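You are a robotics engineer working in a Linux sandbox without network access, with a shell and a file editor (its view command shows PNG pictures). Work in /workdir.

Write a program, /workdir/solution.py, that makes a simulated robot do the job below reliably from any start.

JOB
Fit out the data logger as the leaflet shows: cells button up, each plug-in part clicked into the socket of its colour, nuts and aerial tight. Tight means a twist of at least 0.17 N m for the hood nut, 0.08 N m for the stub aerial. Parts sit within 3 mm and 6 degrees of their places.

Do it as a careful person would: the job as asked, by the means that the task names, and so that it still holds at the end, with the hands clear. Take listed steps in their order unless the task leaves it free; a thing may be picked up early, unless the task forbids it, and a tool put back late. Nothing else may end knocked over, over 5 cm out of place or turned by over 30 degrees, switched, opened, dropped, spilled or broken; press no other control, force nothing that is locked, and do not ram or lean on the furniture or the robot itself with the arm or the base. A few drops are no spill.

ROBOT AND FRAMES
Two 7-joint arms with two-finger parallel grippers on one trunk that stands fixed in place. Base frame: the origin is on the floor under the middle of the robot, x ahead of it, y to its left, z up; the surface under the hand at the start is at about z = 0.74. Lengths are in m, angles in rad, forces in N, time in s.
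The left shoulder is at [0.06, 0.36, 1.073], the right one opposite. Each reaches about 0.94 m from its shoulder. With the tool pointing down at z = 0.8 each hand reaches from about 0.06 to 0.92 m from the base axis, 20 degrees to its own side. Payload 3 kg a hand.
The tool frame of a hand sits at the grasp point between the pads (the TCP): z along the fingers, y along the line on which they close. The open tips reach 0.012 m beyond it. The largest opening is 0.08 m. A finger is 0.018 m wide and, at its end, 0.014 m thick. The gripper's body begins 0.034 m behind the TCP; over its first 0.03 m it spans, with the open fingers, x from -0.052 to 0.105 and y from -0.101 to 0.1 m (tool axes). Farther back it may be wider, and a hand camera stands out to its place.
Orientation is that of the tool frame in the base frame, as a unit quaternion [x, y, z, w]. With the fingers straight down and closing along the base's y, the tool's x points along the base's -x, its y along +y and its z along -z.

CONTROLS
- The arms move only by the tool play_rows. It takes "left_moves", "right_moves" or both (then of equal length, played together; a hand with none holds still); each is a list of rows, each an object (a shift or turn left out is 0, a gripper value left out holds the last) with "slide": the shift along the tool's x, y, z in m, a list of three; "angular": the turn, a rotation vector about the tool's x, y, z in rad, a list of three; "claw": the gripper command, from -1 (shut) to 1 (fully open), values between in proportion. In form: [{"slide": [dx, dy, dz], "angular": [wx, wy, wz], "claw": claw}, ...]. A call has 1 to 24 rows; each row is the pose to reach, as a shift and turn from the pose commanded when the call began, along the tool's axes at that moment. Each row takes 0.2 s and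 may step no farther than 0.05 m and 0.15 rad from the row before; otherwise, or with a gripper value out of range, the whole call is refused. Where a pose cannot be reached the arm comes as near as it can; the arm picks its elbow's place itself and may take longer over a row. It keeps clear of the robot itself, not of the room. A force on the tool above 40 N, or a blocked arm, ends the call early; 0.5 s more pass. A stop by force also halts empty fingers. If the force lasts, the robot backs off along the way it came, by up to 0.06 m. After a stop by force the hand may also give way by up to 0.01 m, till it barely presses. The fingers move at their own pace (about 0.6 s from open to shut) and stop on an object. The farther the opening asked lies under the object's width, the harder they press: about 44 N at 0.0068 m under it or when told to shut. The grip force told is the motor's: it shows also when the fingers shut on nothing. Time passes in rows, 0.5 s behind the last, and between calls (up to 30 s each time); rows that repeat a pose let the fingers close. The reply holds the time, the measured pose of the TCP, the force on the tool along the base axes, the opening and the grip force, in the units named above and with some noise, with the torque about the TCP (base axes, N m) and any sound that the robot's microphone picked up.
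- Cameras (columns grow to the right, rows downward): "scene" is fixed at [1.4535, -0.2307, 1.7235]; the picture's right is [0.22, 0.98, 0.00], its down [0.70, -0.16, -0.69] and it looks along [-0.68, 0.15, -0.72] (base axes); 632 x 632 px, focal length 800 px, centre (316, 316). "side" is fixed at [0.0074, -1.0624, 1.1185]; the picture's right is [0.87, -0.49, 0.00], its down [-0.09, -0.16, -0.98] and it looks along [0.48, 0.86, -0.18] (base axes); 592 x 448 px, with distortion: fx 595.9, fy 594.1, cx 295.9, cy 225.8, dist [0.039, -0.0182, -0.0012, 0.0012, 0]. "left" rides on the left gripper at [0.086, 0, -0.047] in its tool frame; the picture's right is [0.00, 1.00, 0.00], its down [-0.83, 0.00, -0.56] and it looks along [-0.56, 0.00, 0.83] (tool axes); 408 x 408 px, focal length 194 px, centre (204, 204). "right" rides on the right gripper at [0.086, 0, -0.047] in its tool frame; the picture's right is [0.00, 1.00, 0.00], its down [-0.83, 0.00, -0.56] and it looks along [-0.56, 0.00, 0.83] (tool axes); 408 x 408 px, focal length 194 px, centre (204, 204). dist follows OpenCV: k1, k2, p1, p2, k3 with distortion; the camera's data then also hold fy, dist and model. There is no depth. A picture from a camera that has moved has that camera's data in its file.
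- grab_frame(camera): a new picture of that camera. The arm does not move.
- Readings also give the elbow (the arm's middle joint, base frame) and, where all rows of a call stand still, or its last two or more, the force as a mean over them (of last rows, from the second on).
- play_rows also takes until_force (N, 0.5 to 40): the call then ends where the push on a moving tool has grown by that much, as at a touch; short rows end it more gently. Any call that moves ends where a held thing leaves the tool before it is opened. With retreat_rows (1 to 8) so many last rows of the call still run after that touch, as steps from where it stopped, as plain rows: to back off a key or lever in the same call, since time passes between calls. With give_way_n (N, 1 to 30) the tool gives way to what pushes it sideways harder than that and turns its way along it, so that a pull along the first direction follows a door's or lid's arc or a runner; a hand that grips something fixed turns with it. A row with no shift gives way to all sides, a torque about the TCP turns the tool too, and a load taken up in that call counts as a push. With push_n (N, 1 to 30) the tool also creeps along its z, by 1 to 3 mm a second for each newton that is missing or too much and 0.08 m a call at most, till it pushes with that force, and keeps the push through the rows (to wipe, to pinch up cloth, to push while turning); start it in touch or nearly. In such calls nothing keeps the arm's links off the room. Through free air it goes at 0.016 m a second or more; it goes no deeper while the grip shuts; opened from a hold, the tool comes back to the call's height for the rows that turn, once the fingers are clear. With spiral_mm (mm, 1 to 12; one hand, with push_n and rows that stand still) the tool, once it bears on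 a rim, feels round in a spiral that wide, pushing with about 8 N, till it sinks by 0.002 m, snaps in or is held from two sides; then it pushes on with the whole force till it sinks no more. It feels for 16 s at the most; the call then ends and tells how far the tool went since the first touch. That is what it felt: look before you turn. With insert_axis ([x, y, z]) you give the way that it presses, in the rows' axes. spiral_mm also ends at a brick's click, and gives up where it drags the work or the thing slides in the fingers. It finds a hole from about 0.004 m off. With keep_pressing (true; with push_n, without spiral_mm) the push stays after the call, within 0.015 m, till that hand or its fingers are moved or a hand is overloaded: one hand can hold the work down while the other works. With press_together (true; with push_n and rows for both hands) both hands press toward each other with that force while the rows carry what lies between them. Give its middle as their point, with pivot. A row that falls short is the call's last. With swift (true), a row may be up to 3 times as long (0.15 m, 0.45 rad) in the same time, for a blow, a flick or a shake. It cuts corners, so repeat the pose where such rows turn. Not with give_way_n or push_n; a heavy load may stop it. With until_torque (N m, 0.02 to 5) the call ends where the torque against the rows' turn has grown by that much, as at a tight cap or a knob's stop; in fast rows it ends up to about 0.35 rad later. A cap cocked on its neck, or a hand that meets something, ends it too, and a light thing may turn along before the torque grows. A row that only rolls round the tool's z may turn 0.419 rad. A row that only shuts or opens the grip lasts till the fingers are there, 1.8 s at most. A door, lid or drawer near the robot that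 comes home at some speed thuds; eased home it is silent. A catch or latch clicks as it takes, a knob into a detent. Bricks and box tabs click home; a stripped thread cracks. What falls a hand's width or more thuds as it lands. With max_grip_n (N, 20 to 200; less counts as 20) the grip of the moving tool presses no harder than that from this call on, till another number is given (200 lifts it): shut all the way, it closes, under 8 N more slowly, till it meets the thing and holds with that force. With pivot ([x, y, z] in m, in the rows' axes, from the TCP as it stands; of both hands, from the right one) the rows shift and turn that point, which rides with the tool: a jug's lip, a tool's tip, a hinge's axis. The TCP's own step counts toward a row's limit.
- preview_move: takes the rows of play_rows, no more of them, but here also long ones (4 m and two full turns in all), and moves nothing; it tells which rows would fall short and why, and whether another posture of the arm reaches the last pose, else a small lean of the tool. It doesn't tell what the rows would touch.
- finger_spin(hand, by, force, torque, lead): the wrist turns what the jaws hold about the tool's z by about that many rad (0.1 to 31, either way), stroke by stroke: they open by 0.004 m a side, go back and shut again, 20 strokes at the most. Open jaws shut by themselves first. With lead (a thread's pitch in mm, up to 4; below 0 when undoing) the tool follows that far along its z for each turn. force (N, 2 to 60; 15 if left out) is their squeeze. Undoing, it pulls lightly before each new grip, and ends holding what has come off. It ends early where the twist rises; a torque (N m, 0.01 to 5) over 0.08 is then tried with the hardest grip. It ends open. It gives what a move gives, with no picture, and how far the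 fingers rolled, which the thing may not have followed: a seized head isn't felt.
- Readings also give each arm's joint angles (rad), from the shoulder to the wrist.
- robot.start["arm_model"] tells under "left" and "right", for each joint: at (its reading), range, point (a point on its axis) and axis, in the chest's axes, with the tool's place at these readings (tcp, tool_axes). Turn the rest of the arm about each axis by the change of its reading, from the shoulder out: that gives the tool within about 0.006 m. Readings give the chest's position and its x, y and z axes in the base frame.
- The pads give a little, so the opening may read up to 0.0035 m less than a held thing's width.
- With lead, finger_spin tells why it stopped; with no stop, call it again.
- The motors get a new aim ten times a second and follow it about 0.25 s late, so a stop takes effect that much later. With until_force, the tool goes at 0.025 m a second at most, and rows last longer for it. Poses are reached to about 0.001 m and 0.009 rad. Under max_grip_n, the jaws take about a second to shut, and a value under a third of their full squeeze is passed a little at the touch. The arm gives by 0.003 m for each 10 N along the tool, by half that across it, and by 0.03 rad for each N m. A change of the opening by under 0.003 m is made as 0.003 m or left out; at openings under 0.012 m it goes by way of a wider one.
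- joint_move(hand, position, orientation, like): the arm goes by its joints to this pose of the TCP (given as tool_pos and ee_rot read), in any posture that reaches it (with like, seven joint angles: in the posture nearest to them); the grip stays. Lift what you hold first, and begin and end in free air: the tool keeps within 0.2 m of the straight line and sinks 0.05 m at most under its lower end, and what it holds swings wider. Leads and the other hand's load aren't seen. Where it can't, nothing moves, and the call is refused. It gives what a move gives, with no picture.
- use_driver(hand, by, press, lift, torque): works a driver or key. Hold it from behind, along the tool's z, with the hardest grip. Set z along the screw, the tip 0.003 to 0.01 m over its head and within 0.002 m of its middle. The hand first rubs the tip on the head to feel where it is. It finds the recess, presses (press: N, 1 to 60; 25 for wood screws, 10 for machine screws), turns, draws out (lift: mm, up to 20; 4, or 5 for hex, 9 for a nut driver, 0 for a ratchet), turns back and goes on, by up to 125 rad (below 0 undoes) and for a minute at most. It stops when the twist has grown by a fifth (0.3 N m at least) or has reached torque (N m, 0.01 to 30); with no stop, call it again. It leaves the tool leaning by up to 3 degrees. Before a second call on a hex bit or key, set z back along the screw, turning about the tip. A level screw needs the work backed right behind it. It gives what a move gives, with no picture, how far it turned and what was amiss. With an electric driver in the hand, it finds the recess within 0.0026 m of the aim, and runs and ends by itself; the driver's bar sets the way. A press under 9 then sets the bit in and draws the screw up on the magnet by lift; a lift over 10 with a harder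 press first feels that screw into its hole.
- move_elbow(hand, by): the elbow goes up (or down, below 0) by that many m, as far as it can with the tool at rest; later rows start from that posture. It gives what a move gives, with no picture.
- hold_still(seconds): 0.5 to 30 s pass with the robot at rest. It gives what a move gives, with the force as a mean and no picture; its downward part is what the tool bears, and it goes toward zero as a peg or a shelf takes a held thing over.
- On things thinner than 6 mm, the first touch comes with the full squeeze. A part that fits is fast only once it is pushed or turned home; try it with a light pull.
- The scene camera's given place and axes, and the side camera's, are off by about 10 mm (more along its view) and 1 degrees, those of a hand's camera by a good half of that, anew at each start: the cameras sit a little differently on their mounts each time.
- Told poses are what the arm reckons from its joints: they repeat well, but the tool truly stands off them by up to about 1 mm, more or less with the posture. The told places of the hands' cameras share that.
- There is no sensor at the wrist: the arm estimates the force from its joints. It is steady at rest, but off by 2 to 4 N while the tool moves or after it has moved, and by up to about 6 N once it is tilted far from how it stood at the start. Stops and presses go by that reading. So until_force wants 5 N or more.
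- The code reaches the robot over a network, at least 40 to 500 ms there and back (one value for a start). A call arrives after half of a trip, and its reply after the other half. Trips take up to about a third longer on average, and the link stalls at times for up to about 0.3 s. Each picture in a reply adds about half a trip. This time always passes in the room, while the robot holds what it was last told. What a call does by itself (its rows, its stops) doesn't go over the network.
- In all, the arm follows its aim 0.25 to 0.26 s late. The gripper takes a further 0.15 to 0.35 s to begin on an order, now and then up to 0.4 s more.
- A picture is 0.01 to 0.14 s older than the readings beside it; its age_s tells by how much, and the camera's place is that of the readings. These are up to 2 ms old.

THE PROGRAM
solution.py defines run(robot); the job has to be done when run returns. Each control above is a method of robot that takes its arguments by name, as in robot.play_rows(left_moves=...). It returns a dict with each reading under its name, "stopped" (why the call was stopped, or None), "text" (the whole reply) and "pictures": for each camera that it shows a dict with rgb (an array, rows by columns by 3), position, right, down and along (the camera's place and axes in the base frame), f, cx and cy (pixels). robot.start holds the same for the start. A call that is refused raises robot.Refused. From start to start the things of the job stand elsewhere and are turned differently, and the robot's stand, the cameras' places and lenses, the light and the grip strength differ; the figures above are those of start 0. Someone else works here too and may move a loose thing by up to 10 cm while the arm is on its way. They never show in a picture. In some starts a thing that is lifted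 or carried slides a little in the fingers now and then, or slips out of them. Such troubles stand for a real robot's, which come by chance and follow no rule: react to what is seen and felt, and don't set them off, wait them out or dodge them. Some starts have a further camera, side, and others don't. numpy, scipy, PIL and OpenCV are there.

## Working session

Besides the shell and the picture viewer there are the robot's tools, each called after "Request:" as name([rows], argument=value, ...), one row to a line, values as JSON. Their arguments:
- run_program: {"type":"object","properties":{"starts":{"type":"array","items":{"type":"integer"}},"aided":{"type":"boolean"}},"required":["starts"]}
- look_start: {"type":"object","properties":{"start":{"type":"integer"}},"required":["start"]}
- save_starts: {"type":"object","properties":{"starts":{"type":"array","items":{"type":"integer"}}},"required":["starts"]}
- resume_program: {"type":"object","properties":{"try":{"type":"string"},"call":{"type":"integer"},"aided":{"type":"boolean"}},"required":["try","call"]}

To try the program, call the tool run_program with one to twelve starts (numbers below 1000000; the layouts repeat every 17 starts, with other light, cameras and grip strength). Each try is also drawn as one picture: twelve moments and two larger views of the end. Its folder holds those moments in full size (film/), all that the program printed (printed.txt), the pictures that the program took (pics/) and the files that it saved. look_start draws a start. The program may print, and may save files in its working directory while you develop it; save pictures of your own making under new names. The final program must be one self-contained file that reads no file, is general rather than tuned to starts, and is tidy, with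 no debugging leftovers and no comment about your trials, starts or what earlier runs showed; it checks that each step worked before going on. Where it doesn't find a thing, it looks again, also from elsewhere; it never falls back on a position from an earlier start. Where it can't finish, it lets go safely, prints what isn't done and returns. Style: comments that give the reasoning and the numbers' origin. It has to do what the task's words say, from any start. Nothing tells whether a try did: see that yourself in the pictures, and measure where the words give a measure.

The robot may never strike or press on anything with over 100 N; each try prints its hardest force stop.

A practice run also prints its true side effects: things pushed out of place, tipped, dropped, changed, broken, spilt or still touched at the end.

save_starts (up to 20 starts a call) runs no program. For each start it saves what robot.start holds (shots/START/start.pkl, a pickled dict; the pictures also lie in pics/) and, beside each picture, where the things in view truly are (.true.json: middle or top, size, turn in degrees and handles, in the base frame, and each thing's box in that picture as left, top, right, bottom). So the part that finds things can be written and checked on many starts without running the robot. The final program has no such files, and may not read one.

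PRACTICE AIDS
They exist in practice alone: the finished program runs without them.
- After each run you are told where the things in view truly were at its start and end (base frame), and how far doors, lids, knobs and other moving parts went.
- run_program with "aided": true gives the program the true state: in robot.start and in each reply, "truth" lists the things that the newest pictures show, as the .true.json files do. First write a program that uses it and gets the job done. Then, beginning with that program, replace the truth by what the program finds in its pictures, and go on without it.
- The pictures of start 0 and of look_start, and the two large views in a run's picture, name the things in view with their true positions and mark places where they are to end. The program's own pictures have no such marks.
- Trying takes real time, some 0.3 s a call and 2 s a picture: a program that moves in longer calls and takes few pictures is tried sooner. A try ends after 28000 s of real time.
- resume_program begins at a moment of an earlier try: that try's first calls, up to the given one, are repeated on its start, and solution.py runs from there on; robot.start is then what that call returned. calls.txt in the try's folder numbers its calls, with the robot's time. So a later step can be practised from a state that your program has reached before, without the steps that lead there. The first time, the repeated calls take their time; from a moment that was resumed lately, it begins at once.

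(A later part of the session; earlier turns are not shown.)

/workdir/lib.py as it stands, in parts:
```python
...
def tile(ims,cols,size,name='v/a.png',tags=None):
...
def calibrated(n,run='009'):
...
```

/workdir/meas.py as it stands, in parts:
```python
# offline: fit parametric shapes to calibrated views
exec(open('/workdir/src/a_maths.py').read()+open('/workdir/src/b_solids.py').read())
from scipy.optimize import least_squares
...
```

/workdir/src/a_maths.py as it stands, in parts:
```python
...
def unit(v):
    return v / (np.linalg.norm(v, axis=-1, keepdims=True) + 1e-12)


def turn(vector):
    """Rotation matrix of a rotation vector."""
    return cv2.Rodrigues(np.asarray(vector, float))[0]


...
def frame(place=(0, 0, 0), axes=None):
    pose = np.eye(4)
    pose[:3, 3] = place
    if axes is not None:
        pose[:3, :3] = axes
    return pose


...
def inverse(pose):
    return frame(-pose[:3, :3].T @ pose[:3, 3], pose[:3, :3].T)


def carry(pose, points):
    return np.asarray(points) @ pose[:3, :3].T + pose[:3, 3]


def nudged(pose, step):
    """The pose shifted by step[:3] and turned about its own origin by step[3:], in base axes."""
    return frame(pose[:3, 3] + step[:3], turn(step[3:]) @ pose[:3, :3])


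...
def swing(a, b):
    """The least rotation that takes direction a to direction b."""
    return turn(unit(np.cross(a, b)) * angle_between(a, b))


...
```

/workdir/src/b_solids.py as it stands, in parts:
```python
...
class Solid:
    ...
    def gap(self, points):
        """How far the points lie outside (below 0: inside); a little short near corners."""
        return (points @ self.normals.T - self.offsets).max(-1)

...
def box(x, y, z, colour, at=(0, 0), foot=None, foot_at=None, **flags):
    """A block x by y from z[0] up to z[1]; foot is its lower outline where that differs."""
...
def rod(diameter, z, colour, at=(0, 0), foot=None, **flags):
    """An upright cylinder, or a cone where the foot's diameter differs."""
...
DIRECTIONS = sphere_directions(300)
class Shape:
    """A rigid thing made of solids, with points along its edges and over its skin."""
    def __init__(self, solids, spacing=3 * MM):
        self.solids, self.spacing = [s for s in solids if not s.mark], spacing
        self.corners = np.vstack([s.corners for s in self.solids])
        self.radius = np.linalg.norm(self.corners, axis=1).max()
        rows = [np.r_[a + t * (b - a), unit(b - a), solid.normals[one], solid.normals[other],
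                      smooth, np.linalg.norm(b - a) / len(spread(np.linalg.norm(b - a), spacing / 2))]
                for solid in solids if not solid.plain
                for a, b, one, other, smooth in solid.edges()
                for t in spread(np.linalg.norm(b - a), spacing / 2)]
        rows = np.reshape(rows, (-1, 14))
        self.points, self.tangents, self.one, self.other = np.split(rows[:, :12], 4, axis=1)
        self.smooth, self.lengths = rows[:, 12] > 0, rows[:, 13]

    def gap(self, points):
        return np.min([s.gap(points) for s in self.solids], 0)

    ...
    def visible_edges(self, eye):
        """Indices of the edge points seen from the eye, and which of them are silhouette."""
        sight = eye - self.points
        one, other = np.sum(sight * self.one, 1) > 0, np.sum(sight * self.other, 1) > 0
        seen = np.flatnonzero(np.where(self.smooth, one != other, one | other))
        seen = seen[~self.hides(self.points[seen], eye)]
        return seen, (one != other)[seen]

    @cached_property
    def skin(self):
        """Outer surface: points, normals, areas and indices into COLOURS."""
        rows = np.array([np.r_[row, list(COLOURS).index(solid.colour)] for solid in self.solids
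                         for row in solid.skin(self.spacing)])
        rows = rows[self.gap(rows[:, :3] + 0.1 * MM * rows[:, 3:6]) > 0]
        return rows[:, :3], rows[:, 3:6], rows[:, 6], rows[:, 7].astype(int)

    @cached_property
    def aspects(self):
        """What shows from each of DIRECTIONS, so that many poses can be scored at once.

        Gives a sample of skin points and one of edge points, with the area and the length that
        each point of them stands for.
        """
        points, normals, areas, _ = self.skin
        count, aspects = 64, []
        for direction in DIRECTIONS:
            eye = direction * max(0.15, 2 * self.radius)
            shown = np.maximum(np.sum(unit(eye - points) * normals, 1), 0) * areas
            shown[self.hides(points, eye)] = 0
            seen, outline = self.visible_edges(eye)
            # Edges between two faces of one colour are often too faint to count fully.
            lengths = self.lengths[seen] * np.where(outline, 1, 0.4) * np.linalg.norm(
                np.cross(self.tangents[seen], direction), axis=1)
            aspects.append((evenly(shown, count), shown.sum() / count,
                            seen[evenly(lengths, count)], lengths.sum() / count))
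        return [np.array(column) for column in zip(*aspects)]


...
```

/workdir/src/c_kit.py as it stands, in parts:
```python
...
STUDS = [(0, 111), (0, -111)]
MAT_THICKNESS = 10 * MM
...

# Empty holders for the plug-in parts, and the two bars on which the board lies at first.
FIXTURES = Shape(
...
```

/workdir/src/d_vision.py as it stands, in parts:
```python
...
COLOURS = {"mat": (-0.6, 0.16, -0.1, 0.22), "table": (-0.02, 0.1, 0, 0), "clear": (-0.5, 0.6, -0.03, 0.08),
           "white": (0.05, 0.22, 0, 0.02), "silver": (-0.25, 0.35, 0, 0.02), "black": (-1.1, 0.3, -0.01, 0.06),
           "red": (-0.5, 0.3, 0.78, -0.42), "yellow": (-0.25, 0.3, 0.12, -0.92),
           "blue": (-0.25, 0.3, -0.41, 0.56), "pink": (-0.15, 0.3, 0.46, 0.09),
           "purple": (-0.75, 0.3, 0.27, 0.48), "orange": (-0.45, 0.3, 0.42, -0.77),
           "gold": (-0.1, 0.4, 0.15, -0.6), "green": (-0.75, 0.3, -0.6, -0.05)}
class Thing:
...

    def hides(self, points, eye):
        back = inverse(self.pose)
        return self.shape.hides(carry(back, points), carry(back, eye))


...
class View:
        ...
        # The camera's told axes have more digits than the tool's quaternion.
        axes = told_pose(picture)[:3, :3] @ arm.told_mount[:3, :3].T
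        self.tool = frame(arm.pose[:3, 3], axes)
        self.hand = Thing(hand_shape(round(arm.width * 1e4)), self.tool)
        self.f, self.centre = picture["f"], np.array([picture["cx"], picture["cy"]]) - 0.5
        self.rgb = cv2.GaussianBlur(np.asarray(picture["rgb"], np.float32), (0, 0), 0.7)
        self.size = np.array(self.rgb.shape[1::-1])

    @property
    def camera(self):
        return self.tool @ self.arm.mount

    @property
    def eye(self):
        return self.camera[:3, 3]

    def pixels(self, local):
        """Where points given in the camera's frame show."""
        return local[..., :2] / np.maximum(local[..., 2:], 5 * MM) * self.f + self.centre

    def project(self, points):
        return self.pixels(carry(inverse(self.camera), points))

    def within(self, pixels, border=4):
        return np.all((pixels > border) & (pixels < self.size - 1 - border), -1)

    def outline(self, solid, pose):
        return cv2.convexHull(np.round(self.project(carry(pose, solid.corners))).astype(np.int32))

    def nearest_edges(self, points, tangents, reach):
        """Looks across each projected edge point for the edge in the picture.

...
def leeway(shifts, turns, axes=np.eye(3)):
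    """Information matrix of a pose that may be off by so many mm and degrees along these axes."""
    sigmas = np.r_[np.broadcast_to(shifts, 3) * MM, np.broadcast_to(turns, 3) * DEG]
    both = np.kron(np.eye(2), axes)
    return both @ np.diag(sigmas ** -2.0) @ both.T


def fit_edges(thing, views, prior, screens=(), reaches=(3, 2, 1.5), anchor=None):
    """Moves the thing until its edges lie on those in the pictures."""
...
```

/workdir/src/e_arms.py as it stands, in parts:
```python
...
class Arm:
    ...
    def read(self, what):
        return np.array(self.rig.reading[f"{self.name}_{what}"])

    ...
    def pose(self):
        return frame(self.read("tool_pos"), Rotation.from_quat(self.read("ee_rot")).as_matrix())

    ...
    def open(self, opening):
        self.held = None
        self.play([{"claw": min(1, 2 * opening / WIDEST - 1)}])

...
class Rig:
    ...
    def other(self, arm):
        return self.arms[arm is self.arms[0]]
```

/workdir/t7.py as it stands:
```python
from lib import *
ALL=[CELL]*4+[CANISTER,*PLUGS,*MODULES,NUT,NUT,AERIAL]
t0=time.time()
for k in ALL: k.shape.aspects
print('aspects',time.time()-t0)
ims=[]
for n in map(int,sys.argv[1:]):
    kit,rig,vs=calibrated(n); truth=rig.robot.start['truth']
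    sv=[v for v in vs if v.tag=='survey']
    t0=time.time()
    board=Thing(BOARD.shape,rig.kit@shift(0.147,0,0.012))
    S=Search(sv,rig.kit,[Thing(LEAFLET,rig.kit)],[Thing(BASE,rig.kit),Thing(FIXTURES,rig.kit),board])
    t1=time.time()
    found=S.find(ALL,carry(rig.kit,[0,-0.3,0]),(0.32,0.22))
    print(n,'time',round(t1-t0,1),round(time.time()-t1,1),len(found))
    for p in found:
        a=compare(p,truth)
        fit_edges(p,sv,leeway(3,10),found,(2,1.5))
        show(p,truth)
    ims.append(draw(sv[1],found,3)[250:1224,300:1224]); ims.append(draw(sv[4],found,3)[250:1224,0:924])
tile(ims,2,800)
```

```bash
cd /workdir
python - <<'E'
s=open('src/c_kit.py').read()
head=s[:s.index('# Empty holders')]
tail='''# Empty holders for the plug-in parts.
HOLDERS = Shape([box(12.5, length, (0, 9), "silver", at) for at, length in (
    ((-75, -210), 17.4), ((-75, -255), 17.4), ((-75, -300), 20.4), ((-20, -210), 17.4),
    ((-20, -255), 14.4), ((-20, -300), 17.4), ((35, -255), 26.4))])
# The two bars on which the board lies at first.
RACK = Shape([box(44, 12, (0, 12), "silver", (147, y), plain=True) for y in (-60, 60)])
MAT = box(315, 710, (-10, 0), "mat", (32.5, -5))
TABLE = box(810, 1230, (-40, -10), "table", (-5, 85))
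# The leaflet leans back by 30 degrees; slabs stand in for its slope.
LEAFLET = Shape([box(200, 430, (-10, z), "white", (307 + 0.577 * (z - 12), 0), plain=True)
                 for z in range(2, 266, 12)])
# Other things lie on the table beyond the hood, so the hands keep 10 cm above it there.
ASIDE = box(810, 300, (-10, 90), "table", (-5, 550))

# Each socket's place along the board and its length, from the board's middle.
SOCKETS = {"red": (72, 17.4), "yellow": (49, 17.4), "white": (26, 17.4), "blue": (3, 17.4),
           "pink": (-19, 14.4), "black": (-42, 20.2), "silver": (-70, 26.3)}
SOCKET_X, SOCKET_TOP = -6, 11.2
FINGER_REACH, FINGER_HALF = 12 * MM, 9 * MM


@lru_cache(maxsize=None)
def hand_shape(opening):
    """The hand in its tool frame, at an opening given in whole tenths of a millimetre."""
    solids = [box(42, 202, (-112, -34), "white", plain=True)]
    for side in (-1, 1):
        face = opening / 20
        solids += [box(18, 9, (-5, 10.3), "black", (0, side * (face + 4.7))),
                   box(18, 5, (-6, 12), "white", (0, side * (face + 11.6)), plain=True),
                   box(18, 6, (-24, -6), "white", (0, side * (face + 11.2)), foot=(22, 10),
                       foot_at=(0, side * (face + 21)), plain=True),
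                   box(22, 16, (-34, -24), "white", (0, side * (face + 18)), plain=True)]
    return Shape(solids)


# What its own camera can't see of the hand: a cable box, the camera, its bracket and the wrist.
HAND_BACK = Shape([box(26, 32, (-82, -45), "black", (-40, 0), plain=True),
                   box(38, 28, (-84, -45), "black", (95, 0), plain=True),
                   box(60, 12, (-98, -66), "black", (50, 0), plain=True),
                   box(96, 96, (-160, -112), "white", plain=True)])


class Kind:
    """A sort of loose part.

    Each of grips, foot and waists is a point of the part with the widths there along its x, y and
    z (0 where the pads may not close that way). A grip is where the TCP holds it to fit it. The
    foot is as far as a hand may cover it that passes it to the other. Waists will do to move it.
    It is recognised by its sign, which lies perch above the ground.
    """

    def __init__(self, name, solids, grips, foot=None, waists=None, rests=(), spacing=3 * MM,
                 sign=None, perch=0):
        self.name, self.shape = name, Shape(solids, spacing)
        self.sign, self.perch = Shape(sign) if sign else self.shape, perch * MM
        self.colour = max(self.sign.solids, key=lambda solid: solid.radius).colour
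        self.is_round = all(solid.smooth for solid in solids)
        self.is_large = self.shape.radius > 50 * MM
        self.holds = {role: np.array(stations) * MM for role, stations in
                      dict(fit=grips, give=[foot] if foot else [], move=waists or grips).items()}
        self.rests = [np.eye(3)] + [turn(np.array(rest) * DEG) for rest in rests]

    def lean(self, up):
        """The angle from the nearest way of lying still, given "up" in the part's own axes."""
        if self.is_round:
            return np.min([abs(np.arccos(np.clip(up[..., 2], -1, 1)) - np.arccos(rest[2, 2]))
                           for rest in self.rests], 0)
        return np.arccos(np.clip(np.max([abs(up @ rest[2]) for rest in self.rests], 0), -1, 1))


def station(z, widths, at=(0, 0)):
    return (*at, z), (*widths, 0, 0)[:3]


def plug_in(name, colour, width, length, tongue="black"):
    """A plug or module: a body 12 mm thick on a tongue."""
    shoulder = TONGUE - length / 2
    solids = [box(width - 0.3, 11.6, (shoulder, length / 2), colour),
              box(width - 5, 6, (-length / 2, shoulder), tongue)]
    # The fingertips, 12 mm beyond the TCP, stay 3 mm above the socket.
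    return Kind(name, solids, [station(shoulder + 15, (0, 12))], station(shoulder - 1.5, (width - 5, 6)),
                [station(TONGUE / 2, (width, 12)), station(0, (0, 0, length))],
                rests=(ON_FACE, ON_SIDE, ON_HEAD))


TONGUE = 8.4
ON_FACE, ON_SIDE, ON_HEAD = (90, 0, 0), (0, 90, 0), (180, 0, 0)
PLUGS = [plug_in(f"{colour} plug", colour, 16, 25) for colour in ("blue", "white", "yellow", "red")]
MODULES = [plug_in("radio module", "silver", 25, 36), plug_in("memory module", "black", 19, 32),
           plug_in("fuse", "pink", 13, 22, tongue="gold")]
CELL = Kind("cell", [rod(26, (-25, 11), "purple"), rod(26, (11, 23), "white"),
                     rod(8, (23, 25), "silver", plain=True)],
            [station(21, (26,))], station(3, (26,)),
            [station(0, (26, 0, 50)), station(12, (26,)), station(-12, (26,))], rests=(ON_FACE, ON_HEAD))
CANISTER = Kind("desiccant canister", [rod(19.8, (-18, 9.7), "orange"), rod(20, (9.7, 17.6), "white")],
                [station(17, (20,))], station(0, (20,)),
                [station(0, (20, 0, 36)), station(8, (20,))], rests=(ON_FACE, ON_HEAD))
NUT = Kind("nut", [rod(14.6, (-10, -1), "black"), rod(25, (-1, 9.8), "black"),
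                   rod(6, (9, 9.8), "black", mark=True)],
           [station(10, (24,))], station(-2.5, (14.5,)),
           [station(4.5, (24,)), station(0, (0, 0, 20))], rests=(ON_FACE, ON_HEAD))
AERIAL = Kind("aerial", [rod(23, (-33, -19.5), "black"), rod(16, (-19.5, -16.5), "black", foot=23),
                         rod(11.8, (-16.5, 31), "black", foot=16),
                         rod(6, (31, 34), "black", foot=11.8, plain=True)],
              [station(19, (13,))], station(2.5, (15.5,)),
              [station(-5, (15.5,)), station(8, (14,)), station(-26, (23,)), station(0.5, (0, 0, 67))],
              rests=(ON_FACE, (96, 0, 0)))
# The board is held by any of its sockets.
BOARD = Kind("circuit board",
             [box(50.4, 194, (0, 2), "green")]
             + [box(12.5, length, (2, SOCKET_TOP), colour, (SOCKET_X, y))
                for colour, (y, length) in SOCKETS.items()]
             + [rod(5.7, (1, 2), "black", (14, y), mark=True) for y in (-91, 91)],
             [station(16, (12.5,), (SOCKET_X, y)) for y, _ in SOCKETS.values()], spacing=4 * MM)
# The hood is held and known by the block on it. Its walls are see-through and make poor edges.
HOOD_BLOCK = [box(24, 54.3, (65, 82.4), "black"), rod(7.5, (82.4, 92.4), "gold")]
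HOOD = Kind("hood",
            [box(144, 260, (0, 65), "clear", plain=True), box(144, 260, (64, 65), "white", mark=True)]
            + HOOD_BLOCK + [rod(7.8, (64, 65), "black", at, mark=True) for at in STUDS],
            [station(79, (24,))], spacing=6 * MM, sign=HOOD_BLOCK, perch=65)
'''
open('src/c_kit.py','w').write(head+tail)
E
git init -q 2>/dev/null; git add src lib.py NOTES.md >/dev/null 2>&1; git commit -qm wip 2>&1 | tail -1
cat > src/g_search.py <<'E'


# ---------------------------------------------------------------- finding the loose parts

TONES = np.array([[1 / 3, 1 / 3, 1 / 3], [1, -1, 0], [-0.5, -0.5, 1]], np.float32)
NAMES = list(COLOURS)
# What else a surface of a colour may look like, in shade or with a gloss.
LOOKALIKES = {"white": ("silver",), "black": ("silver",), "green": ("black",)}
EDGE_WORTH = 4 * MM   # a length of edge counts as much as a strip of colour this wide
PRESENT = 0.15        # a part that is there has a quality of about 0.3 to 0.6, a bare place about 0


class Part(Thing):
    """A loose thing of a known kind."""

    def __init__(self, kind, pose):
        super().__init__(kind.shape, pose)
        self.kind, self.name = kind, kind.name


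class HeightMap:
    """The highest point over each square millimetre of the table."""

    ORIGIN, SIZE = np.array([0.1, -0.8]), np.array([1100, 1600])

    def __init__(self, kit, pieces, margin=0.0):
        """Each piece, given by its corners, grows by the margin sideways and by half of it upward."""
        self.heights = np.full(self.SIZE[::-1], kit[2, 3] - MAT_THICKNESS, np.float32)
        pieces = [carry(kit, MAT.corners)] + [corners + margin / 2 * Z for corners in pieces]
        for corners in sorted(pieces, key=lambda corners: corners[:, 2].max()):
            outline = cv2.convexHull(np.round((corners[:, :2] - self.ORIGIN) / MM).astype(np.int32))
            cv2.fillConvexPoly(self.heights, outline, corners[:, 2].max())
            if margin:
                cv2.polylines(self.heights, [outline], True, corners[:, 2].max(), round(2 * margin / MM))

    def under(self, points):
        cells = np.clip((points[..., :2] - self.ORIGIN) / MM + 0.5, 0, self.SIZE - 1).astype(int)
        return self.heights[cells[..., 1], cells[..., 0]]

    def air(self, points):
        """How far the lowest of the points is above what lies under it."""
        return np.min(points[..., 2] - self.under(points), -1)


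def misfit(tones, name):
    """Negative log-likelihood of each pixel under a colour, with a long tail."""
    light, spread_of_light, *tint = COLOURS[name]
    depth = np.hypot(*tint)
    hue = np.array(tint, np.float32) / depth if depth else np.array([0, 1], np.float32)
    # Shading and gloss change how deep a colour is much more than its hue.
    sigmas = spread_of_light, 0.035 + 0.17 * depth, 0.025 + 0.06 * depth
    squares = (((tones[..., 0] - light) / sigmas[0]) ** 2
               + ((tones[..., 1:] @ hue - depth) / sigmas[1]) ** 2
               + ((tones[..., 1] * hue[1] - tones[..., 2] * hue[0]) / sigmas[2]) ** 2)
    return (4.5 * np.log1p(squares / 6) + np.log(np.prod(sigmas))).astype(np.float32)


class Evidence:
    """How much each pixel of a view speaks for (up to 1) or against (-1) each colour and edge."""

    def __init__(self, view, kit, known):
        self.view = view
        width, height = view.size
        pixels = np.dstack(np.meshgrid(np.arange(width), np.arange(height)))
        camera = inverse(kit) @ view.camera
        rays = np.dstack([(pixels - view.centre) / view.f, np.ones((height, width))]) @ camera[:3, :3].T
        ground = camera[:3, 3] - rays * camera[2, 3] / np.minimum(rays[..., 2:], -1e-3)
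        on_mat, on_table = MAT.gap(ground - 5 * MM * Z) < 0, TABLE.gap(ground - 15 * MM * Z) < 0
        hand = self.covered(view.hand.pieces())
        tones = self.tones(on_mat, on_table & ~hand & ~self.covered(pieces_of(known)))
        misfits = np.dstack([misfit(tones, name) for name in NAMES])
        near = np.ones((7, 7), np.uint8)
        bare = np.minimum(misfits[..., NAMES.index("mat")] + 9 * cv2.erode(np.uint8(~on_mat), near),
                          misfits[..., NAMES.index("table")] + 9 * cv2.erode(np.uint8(on_mat), near))
        rival = np.minimum(bare, misfits[..., NAMES.index("white"):].min(2) + 2)
        self.colours = np.tanh((rival[..., None] - misfits) / 2)
        # The structure tensor, scaled so that a clear edge gives 0.7 across itself, a blank -0.3.
        dx, dy = (cv2.Sobel(tones, cv2.CV_32F, *order, scale=1 / 8) for order in ((1, 0), (0, 1)))
        tensor = np.dstack([np.sum(a * b, 2) for a, b in ((dx, dx), (dx, dy), (dy, dy))])
        tensor /= tensor[..., :1] + tensor[..., 2:] + 0.05 ** 2
        self.edges = cv2.GaussianBlur(tensor, (0, 0), 0.8) - np.float32([0.3, 0, 0.3])
        self.weights = np.float32(~hand & view.within(pixels, 1)) * np.where(on_table, 1, 0.3)
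        for thing in known:
            self.explain(thing)

    def tones(self, on_mat, on_ground):
        """The picture's tones with the camera's cast, the exposure and soft shadows taken out."""
        tones = np.log(self.view.rgb + 8) @ TONES.T
        expected = np.where(on_mat[..., None], np.delete(COLOURS["mat"], 1), 0)
        offsets, arm = (tones - expected).astype(np.float32), self.view.arm
        if on_ground.mean() > 0.1 or arm.light is None:
            arm.light = np.median(offsets[on_ground], 0)
        offsets -= arm.light
        bare = on_ground & np.all(abs(offsets) < (0.5, 0.06, 0.08), 2)
        sums = np.dstack([offsets * bare[..., None], bare]).astype(np.float32)
        sums = cv2.GaussianBlur(cv2.resize(sums, (51, 51), interpolation=cv2.INTER_AREA), (0, 0), 3)
        shade = cv2.resize(sums[..., :3] / (sums[..., 3:] + 0.02), tones.shape[1::-1])
        return tones - arm.light - shade

    def covered(self, pieces):
        mask = np.zeros(self.view.size[::-1], np.uint8)
        for corners in pieces:
            cv2.fillConvexPoly(mask, self.view.outline(corners), 1)
        return cv2.dilate(mask, np.ones((5, 5), np.uint8)) > 0

    def explain(self, thing):
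        """Where a known thing shows, its own colours and edges are no evidence for another."""
        solids = list(zip(thing.shape.solids, thing.pieces()))
        for colour in {solid.colour for solid, _ in solids}:
            mask = self.covered(corners for solid, corners in solids if solid.colour == colour)
            for name in (colour, *LOOKALIKES.get(colour, ("white", "silver", "black"))):
                channel = self.colours[..., NAMES.index(name)]
                np.minimum(channel, 0, out=channel, where=mask)
            self.edges[mask & (self.weights > 0.4)] *= 0.5
            np.minimum(self.weights, 0.4, out=self.weights, where=mask)

    def lookup(self, pixels):
        """Flat indices of the pixels, and how much each of them counts."""
        column, row = np.moveaxis(np.clip(pixels + 0.5, 0, self.view.size - 1).astype(int), -1, 0)
        index = row * self.view.size[0] + column
        return index, self.weights.ravel()[index]

    def score(self, shape, poses):
        """For each pose: the area that speaks for the shape there, and all the area in sight."""
        view = self.view
        if not view.within(view.project(poses[:, :3, 3]), -60).any():
            return np.zeros((2, len(poses)))
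        skins, areas, edges, lengths = shape.aspects
        local = inverse(view.camera) @ poses
        axes, places = local[:, :3, :3].transpose(0, 2, 1), local[:, None, :3, 3]
        eyes = -(axes @ places.transpose(0, 2, 1))[..., 0] - shape.middle
        aspect = np.argmax(eyes @ DIRECTIONS.T, 1)
        skin, edge = skins[aspect], edges[aspect]
        index, seen = self.lookup(view.pixels(shape.skin[0][skin] @ axes + places))
        colour = self.colours.reshape(-1, len(NAMES))[index, shape.skin[3][skin]]
        total, whole = (areas[aspect] * np.sum(seen * value, 1) for value in (colour, 1))
        points = shape.points[edge] @ axes + places
        pixels = view.pixels(points)
        u, v = np.moveaxis(unit(view.pixels(points + 0.1 * MM * shape.tangents[edge] @ axes) - pixels), -1, 0)
        index, seen = self.lookup(pixels)
        xx, xy, yy = np.moveaxis(self.edges.reshape(-1, 3)[index], -1, 0)
        across = xx * v * v - 2 * xy * u * v + yy * u * u
        worth = lengths[aspect] * EDGE_WORTH
        nearness = 0.2 / max(np.linalg.norm(eyes.mean(0)), 0.1)
        return nearness * np.array([total + worth * np.sum(seen * across, 1),
                                    whole + worth * np.sum(seen, 1)])


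def frames(places, axes):
    poses = np.tile(np.eye(4), (len(places), 1, 1))
    poses[:, :3, 3], poses[:, :3, :3] = places, axes
    return poses


def all_nudged(poses, steps):
    return frames(poses[..., :3, 3] + steps[:, :3],
                  Rotation.from_rotvec(steps[:, 3:]).as_matrix() @ poses[..., :3, :3])


def apart(places, spacing):
    """The places without those that lie near an earlier one."""
    return [place for i, place in enumerate(places)
            if np.all(np.linalg.norm(places[:i, :2] - place[:2], axis=1) > spacing)]


class Search:
    """Looks for parts in several views at once, among known things and over a floor."""

    def __init__(self, views, kit, known, floor):
        self.views, self.known, self.floor = views, list(known), floor
        self.evidence = [Evidence(view, kit, known) for view in views]
        self.chance = np.random.default_rng(0)

    def score(self, shape, poses):
        return sum(evidence.score(shape, poses) for evidence in self.evidence)

    def quality(self, part):
        total, whole = self.score(part.kind.sign, part.pose[None])[:, 0]
        return total / (whole + 50 * MM ** 2)

    def blobs(self, colour, height, middle, reach, count):
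        """Places at a height over the floor where the views agree on a colour, best first."""
        steps = [np.arange(-r, r, 3 * MM) for r in np.broadcast_to(reach, 2)]
        points = np.dstack([*np.meshgrid(*steps), np.zeros((len(steps[1]), len(steps[0])))]) + middle
        points[..., 2] = self.floor.under(points) + height
        votes, voters = 0, 0
        for evidence in self.evidence:
            index, seen = evidence.lookup(evidence.view.project(points))
            votes += seen * evidence.colours.reshape(-1, len(NAMES))[index, NAMES.index(colour)]
            voters += seen
        votes = cv2.GaussianBlur(np.maximum(votes / (voters + 1), 0), (0, 0), 1.3)
        peaks = (votes > 0.04) & (votes == cv2.dilate(votes, np.ones((9, 9))))
        return points[peaks][np.argsort(-votes[peaks])[:count]]

    def air(self, kind, poses):
        return self.floor.air(kind.sign.bulk @ poses[:, :3, :3].transpose(0, 2, 1)
                              + poses[:, None, :3, 3]) - kind.perch

    def merit(self, kind, poses, falling):
        """Scores poses after lifting them out of the floor, or letting them fall onto it.

        A part that leans or floats needs something under it, which is rare: that costs a share.
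        """
        air = self.air(kind, poses)
        sink = np.where(falling, air, np.minimum(air, 0))
        poses[:, 2, 3] -= sink
        oddness = np.minimum(kind.lean(poses[:, 2, :3]) / (20 * DEG), 1) + (air - sink) / (20 * MM)
        return self.score(kind.sign, poses)[0] * (1 - 0.12 * np.minimum(oddness, 4))

    def climb(self, kind, poses):
        """Improves the best few poses by ever smaller random steps; gives the best."""
        scores, climbers, radius = self.merit(kind, poses, True), [], kind.sign.radius
        for _ in range(5):
            climbers.append(poses[scores.argmax()])
            scores[np.einsum("nij,ij->n", poses[:, :3, :3], climbers[-1][:3, :3]) > 2.5] = -np.inf
        climbers, count = np.array(climbers), 40
        sigmas = np.r_[[0.2 * radius] * 2, 3 * MM, [0.02 if kind.is_large else 0.25] * 2, 0.2]
        for size in np.geomspace(1, 2.5 * MM / radius, 16 if kind.is_large else 10):
            steps = self.chance.normal(size=(len(climbers) * count, 6)) * size * sigmas
            steps[self.chance.random(len(steps)) < 0.5, 3:5] = 0
            steps[::count] = 0
            tried = all_nudged(np.repeat(climbers, count, 0), steps)
            scores = self.merit(kind, tried, np.arange(len(tried)) % 2).reshape(-1, count)
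            climbers = tried[scores.argmax(1) + count * np.arange(len(scores))]
            climbers = climbers[np.argsort(-scores.max(1))[:5 if size > 0.4 else 2]]
        return climbers[0]

    def around(self, kind, place):
        """The best pose of a kind near a place, trying each way that it can lie."""
        attitudes = [turn(yaw * Z) @ rest for rest in kind.rests for yaw in np.arange(0, 360, 20) * DEG
                     if yaw == 0 or not (kind.is_round and abs(rest[2, 2]) > 0.99)]
        offsets = np.array(list(itertools.product(range(-2, 3), range(-2, 3), (0,))))
        places = place + offsets[np.sum(offsets ** 2, 1) < 8] * 0.25 * kind.sign.radius
        return self.climb(kind, frames(np.repeat(places, len(attitudes), 0),
                                       np.tile(attitudes, (len(places), 1, 1))))

    def find(self, kinds, middle, reach):
        """Finds a part for each of the kinds; the clearest are taken first and then explained away.

        The board and the hood bear the others' colours, so they come first. Colours leave no doubt.
        Black things differ in shape. White and silver may hardly show against the table: they are
        sought last, and also beside every black tongue.
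        """
        found, wanted = [], list(kinds)
        for rank in range(4):
            tried = []
            for kind in dict.fromkeys(wanted):
                if rank == (0 if kind.is_large else {"black": 2, "white": 3, "silver": 3}.get(kind.colour, 1)):
                    clues = [(kind.colour, kind.perch + 8 * MM)]
                    clues += [(kind.colour, 22 * MM), ("black", 6 * MM)] * (rank == 3)
                    count = (3, wanted.count(kind) + 1, 8, 4)[rank]
                    places = np.vstack([self.blobs(*clue, middle, reach, count) for clue in clues])
                    tried += [(kind, self.around(kind, place)) for place in apart(places, 8 * MM)]
            while tried := [(kind, pose) for kind, pose in tried if kind in wanted]:
                scores = [self.merit(kind, pose[None], False)[0] for kind, pose in tried]
                part = Part(*tried.pop(np.argmax(scores)))
                if self.quality(part) > PRESENT:
                    self.polish(part)
                    found.append(part)
                    wanted.remove(part.kind)
        return found

    def polish(self, part):
        """Fits a found part to the edges, lying flat if it nearly does, and adds it to the known."""
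        kind, part.quality = part.kind, self.quality(part)
        fit_edges(part, self.views, leeway(3, 10), self.known, (5, 3, 2) if kind.is_large else (2, 1.5))
        if not kind.is_large and kind.lean(part.pose[2, :3]) < 7 * DEG:
            part.pose = levelled(kind, part.pose)
            fit_edges(part, self.views, leeway(2, (0.1, 0.1, 10)), self.known, (1.5,))
        self.known.append(part)
        for evidence in self.evidence:
            evidence.explain(part)

    def track(self, part, shifts, turns, axes=np.eye(3)):
        """Follows a part that may be off by so many mm and degrees; tells whether it is there."""
        anchor, prior = part.pose, leeway(shifts, turns, axes)
        scatter, best = np.linalg.cholesky(np.linalg.inv(prior)), np.zeros(6)
        whole = self.score(part.kind.sign, anchor[None])[1, 0] + 50 * MM ** 2
        for size in (1.5, 0.7, 0.3):
            steps = best + np.vstack([np.zeros(6), self.chance.normal(size=(300, 6)) @ scatter.T * size])
            scores = self.score(part.kind.sign, all_nudged(anchor, steps))[0] / whole
            best = steps[np.argmax(scores - 0.008 * np.sum(steps @ prior * steps, 1))]
        part.pose = nudged(anchor, best)
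        fit_edges(part, self.views, prior, self.known, anchor=anchor)
        part.quality = self.quality(part)
        return part.quality > PRESENT / 2


def levelled(kind, pose):
    """The pose turned about its origin into the nearest way of lying still."""
    up = pose[2, :3]
    ups = [sign * rest[2] for rest in kind.rests for sign in (1, -1)]
    if kind.is_round:
        ups = [unit(up * (1, 1, 0)) * np.hypot(*rest[2, :2]) + rest[2, 2] * Z for rest in kind.rests]
    return pose @ frame(axes=swing(max(ups, key=lambda other: other @ up), up))
E
python - <<'E'
s=open('/workdir/src/d_vision.py').read()
s=s.replace('''    def hides(self, points, eye):
        back = inverse(self.pose)
        return self.shape.hides(carry(back, points), carry(back, eye))
''','''    @property
    def place(self):
        return self.pose[:3, 3]

    def pieces(self):
        """The corners of each solid."""
        return [carry(self.pose, solid.corners) for solid in self.shape.solids]

    def hides(self, points, eye):
        back = inverse(self.pose)
        return self.shape.hides(carry(back, points), carry(back, eye))


def pieces_of(things):
    return [corners for thing in things for corners in thing.pieces()]
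''')
s=s.replace('''    def outline(self, solid, pose):
        return cv2.convexHull(np.round(self.project(carry(pose, solid.corners))).astype(np.int32))
''','''    def outline(self, corners):
        """The pixel outline of a convex piece, cut off where it reaches behind the camera."""
        local = carry(inverse(self.camera), corners) - 10 * MM * Z
        ahead, behind = local[local[:, 2] > 0], local[local[:, 2] <= 0, None]
        cuts = ahead + (behind - ahead) * ahead[:, 2:] / (ahead[:, 2:] - behind[..., 2:])
        pixels = self.pixels(np.vstack([ahead, cuts.reshape(-1, 3)]) + 10 * MM * Z)
        return cv2.convexHull(np.round(pixels).astype(np.int32)) if len(ahead) else -np.ones((3, 2), np.int32)
''')
open('/workdir/src/d_vision.py','w').write(s)
s=open('/workdir/src/b_solids.py').read()
s=s.replace('''        self.radius = np.linalg.norm(self.corners, axis=1).max()
''','''        self.middle = (self.corners.min(0) + self.corners.max(0)) / 2
        self.radius = np.linalg.norm(self.corners - self.middle, axis=1).max()
''')
s=s.replace("eye = direction * max(0.15, 2 * self.radius)","eye = self.middle + direction * max(0.15, 2 * self.radius)")
s=s.replace('''    @cached_property
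    def aspects(self):''','''    @cached_property
    def bulk(self):
        """Enough points of the shape to tell where it touches down."""
        points = self.skin[0]
        return np.vstack([self.corners, points[::1 + len(points) // (300 if self.radius > 50 * MM else 20)]])

    @cached_property
    def aspects(self):''')
open('/workdir/src/b_solids.py','w').write(s)
E
```

```text
bash: line 195: git: command not found
```

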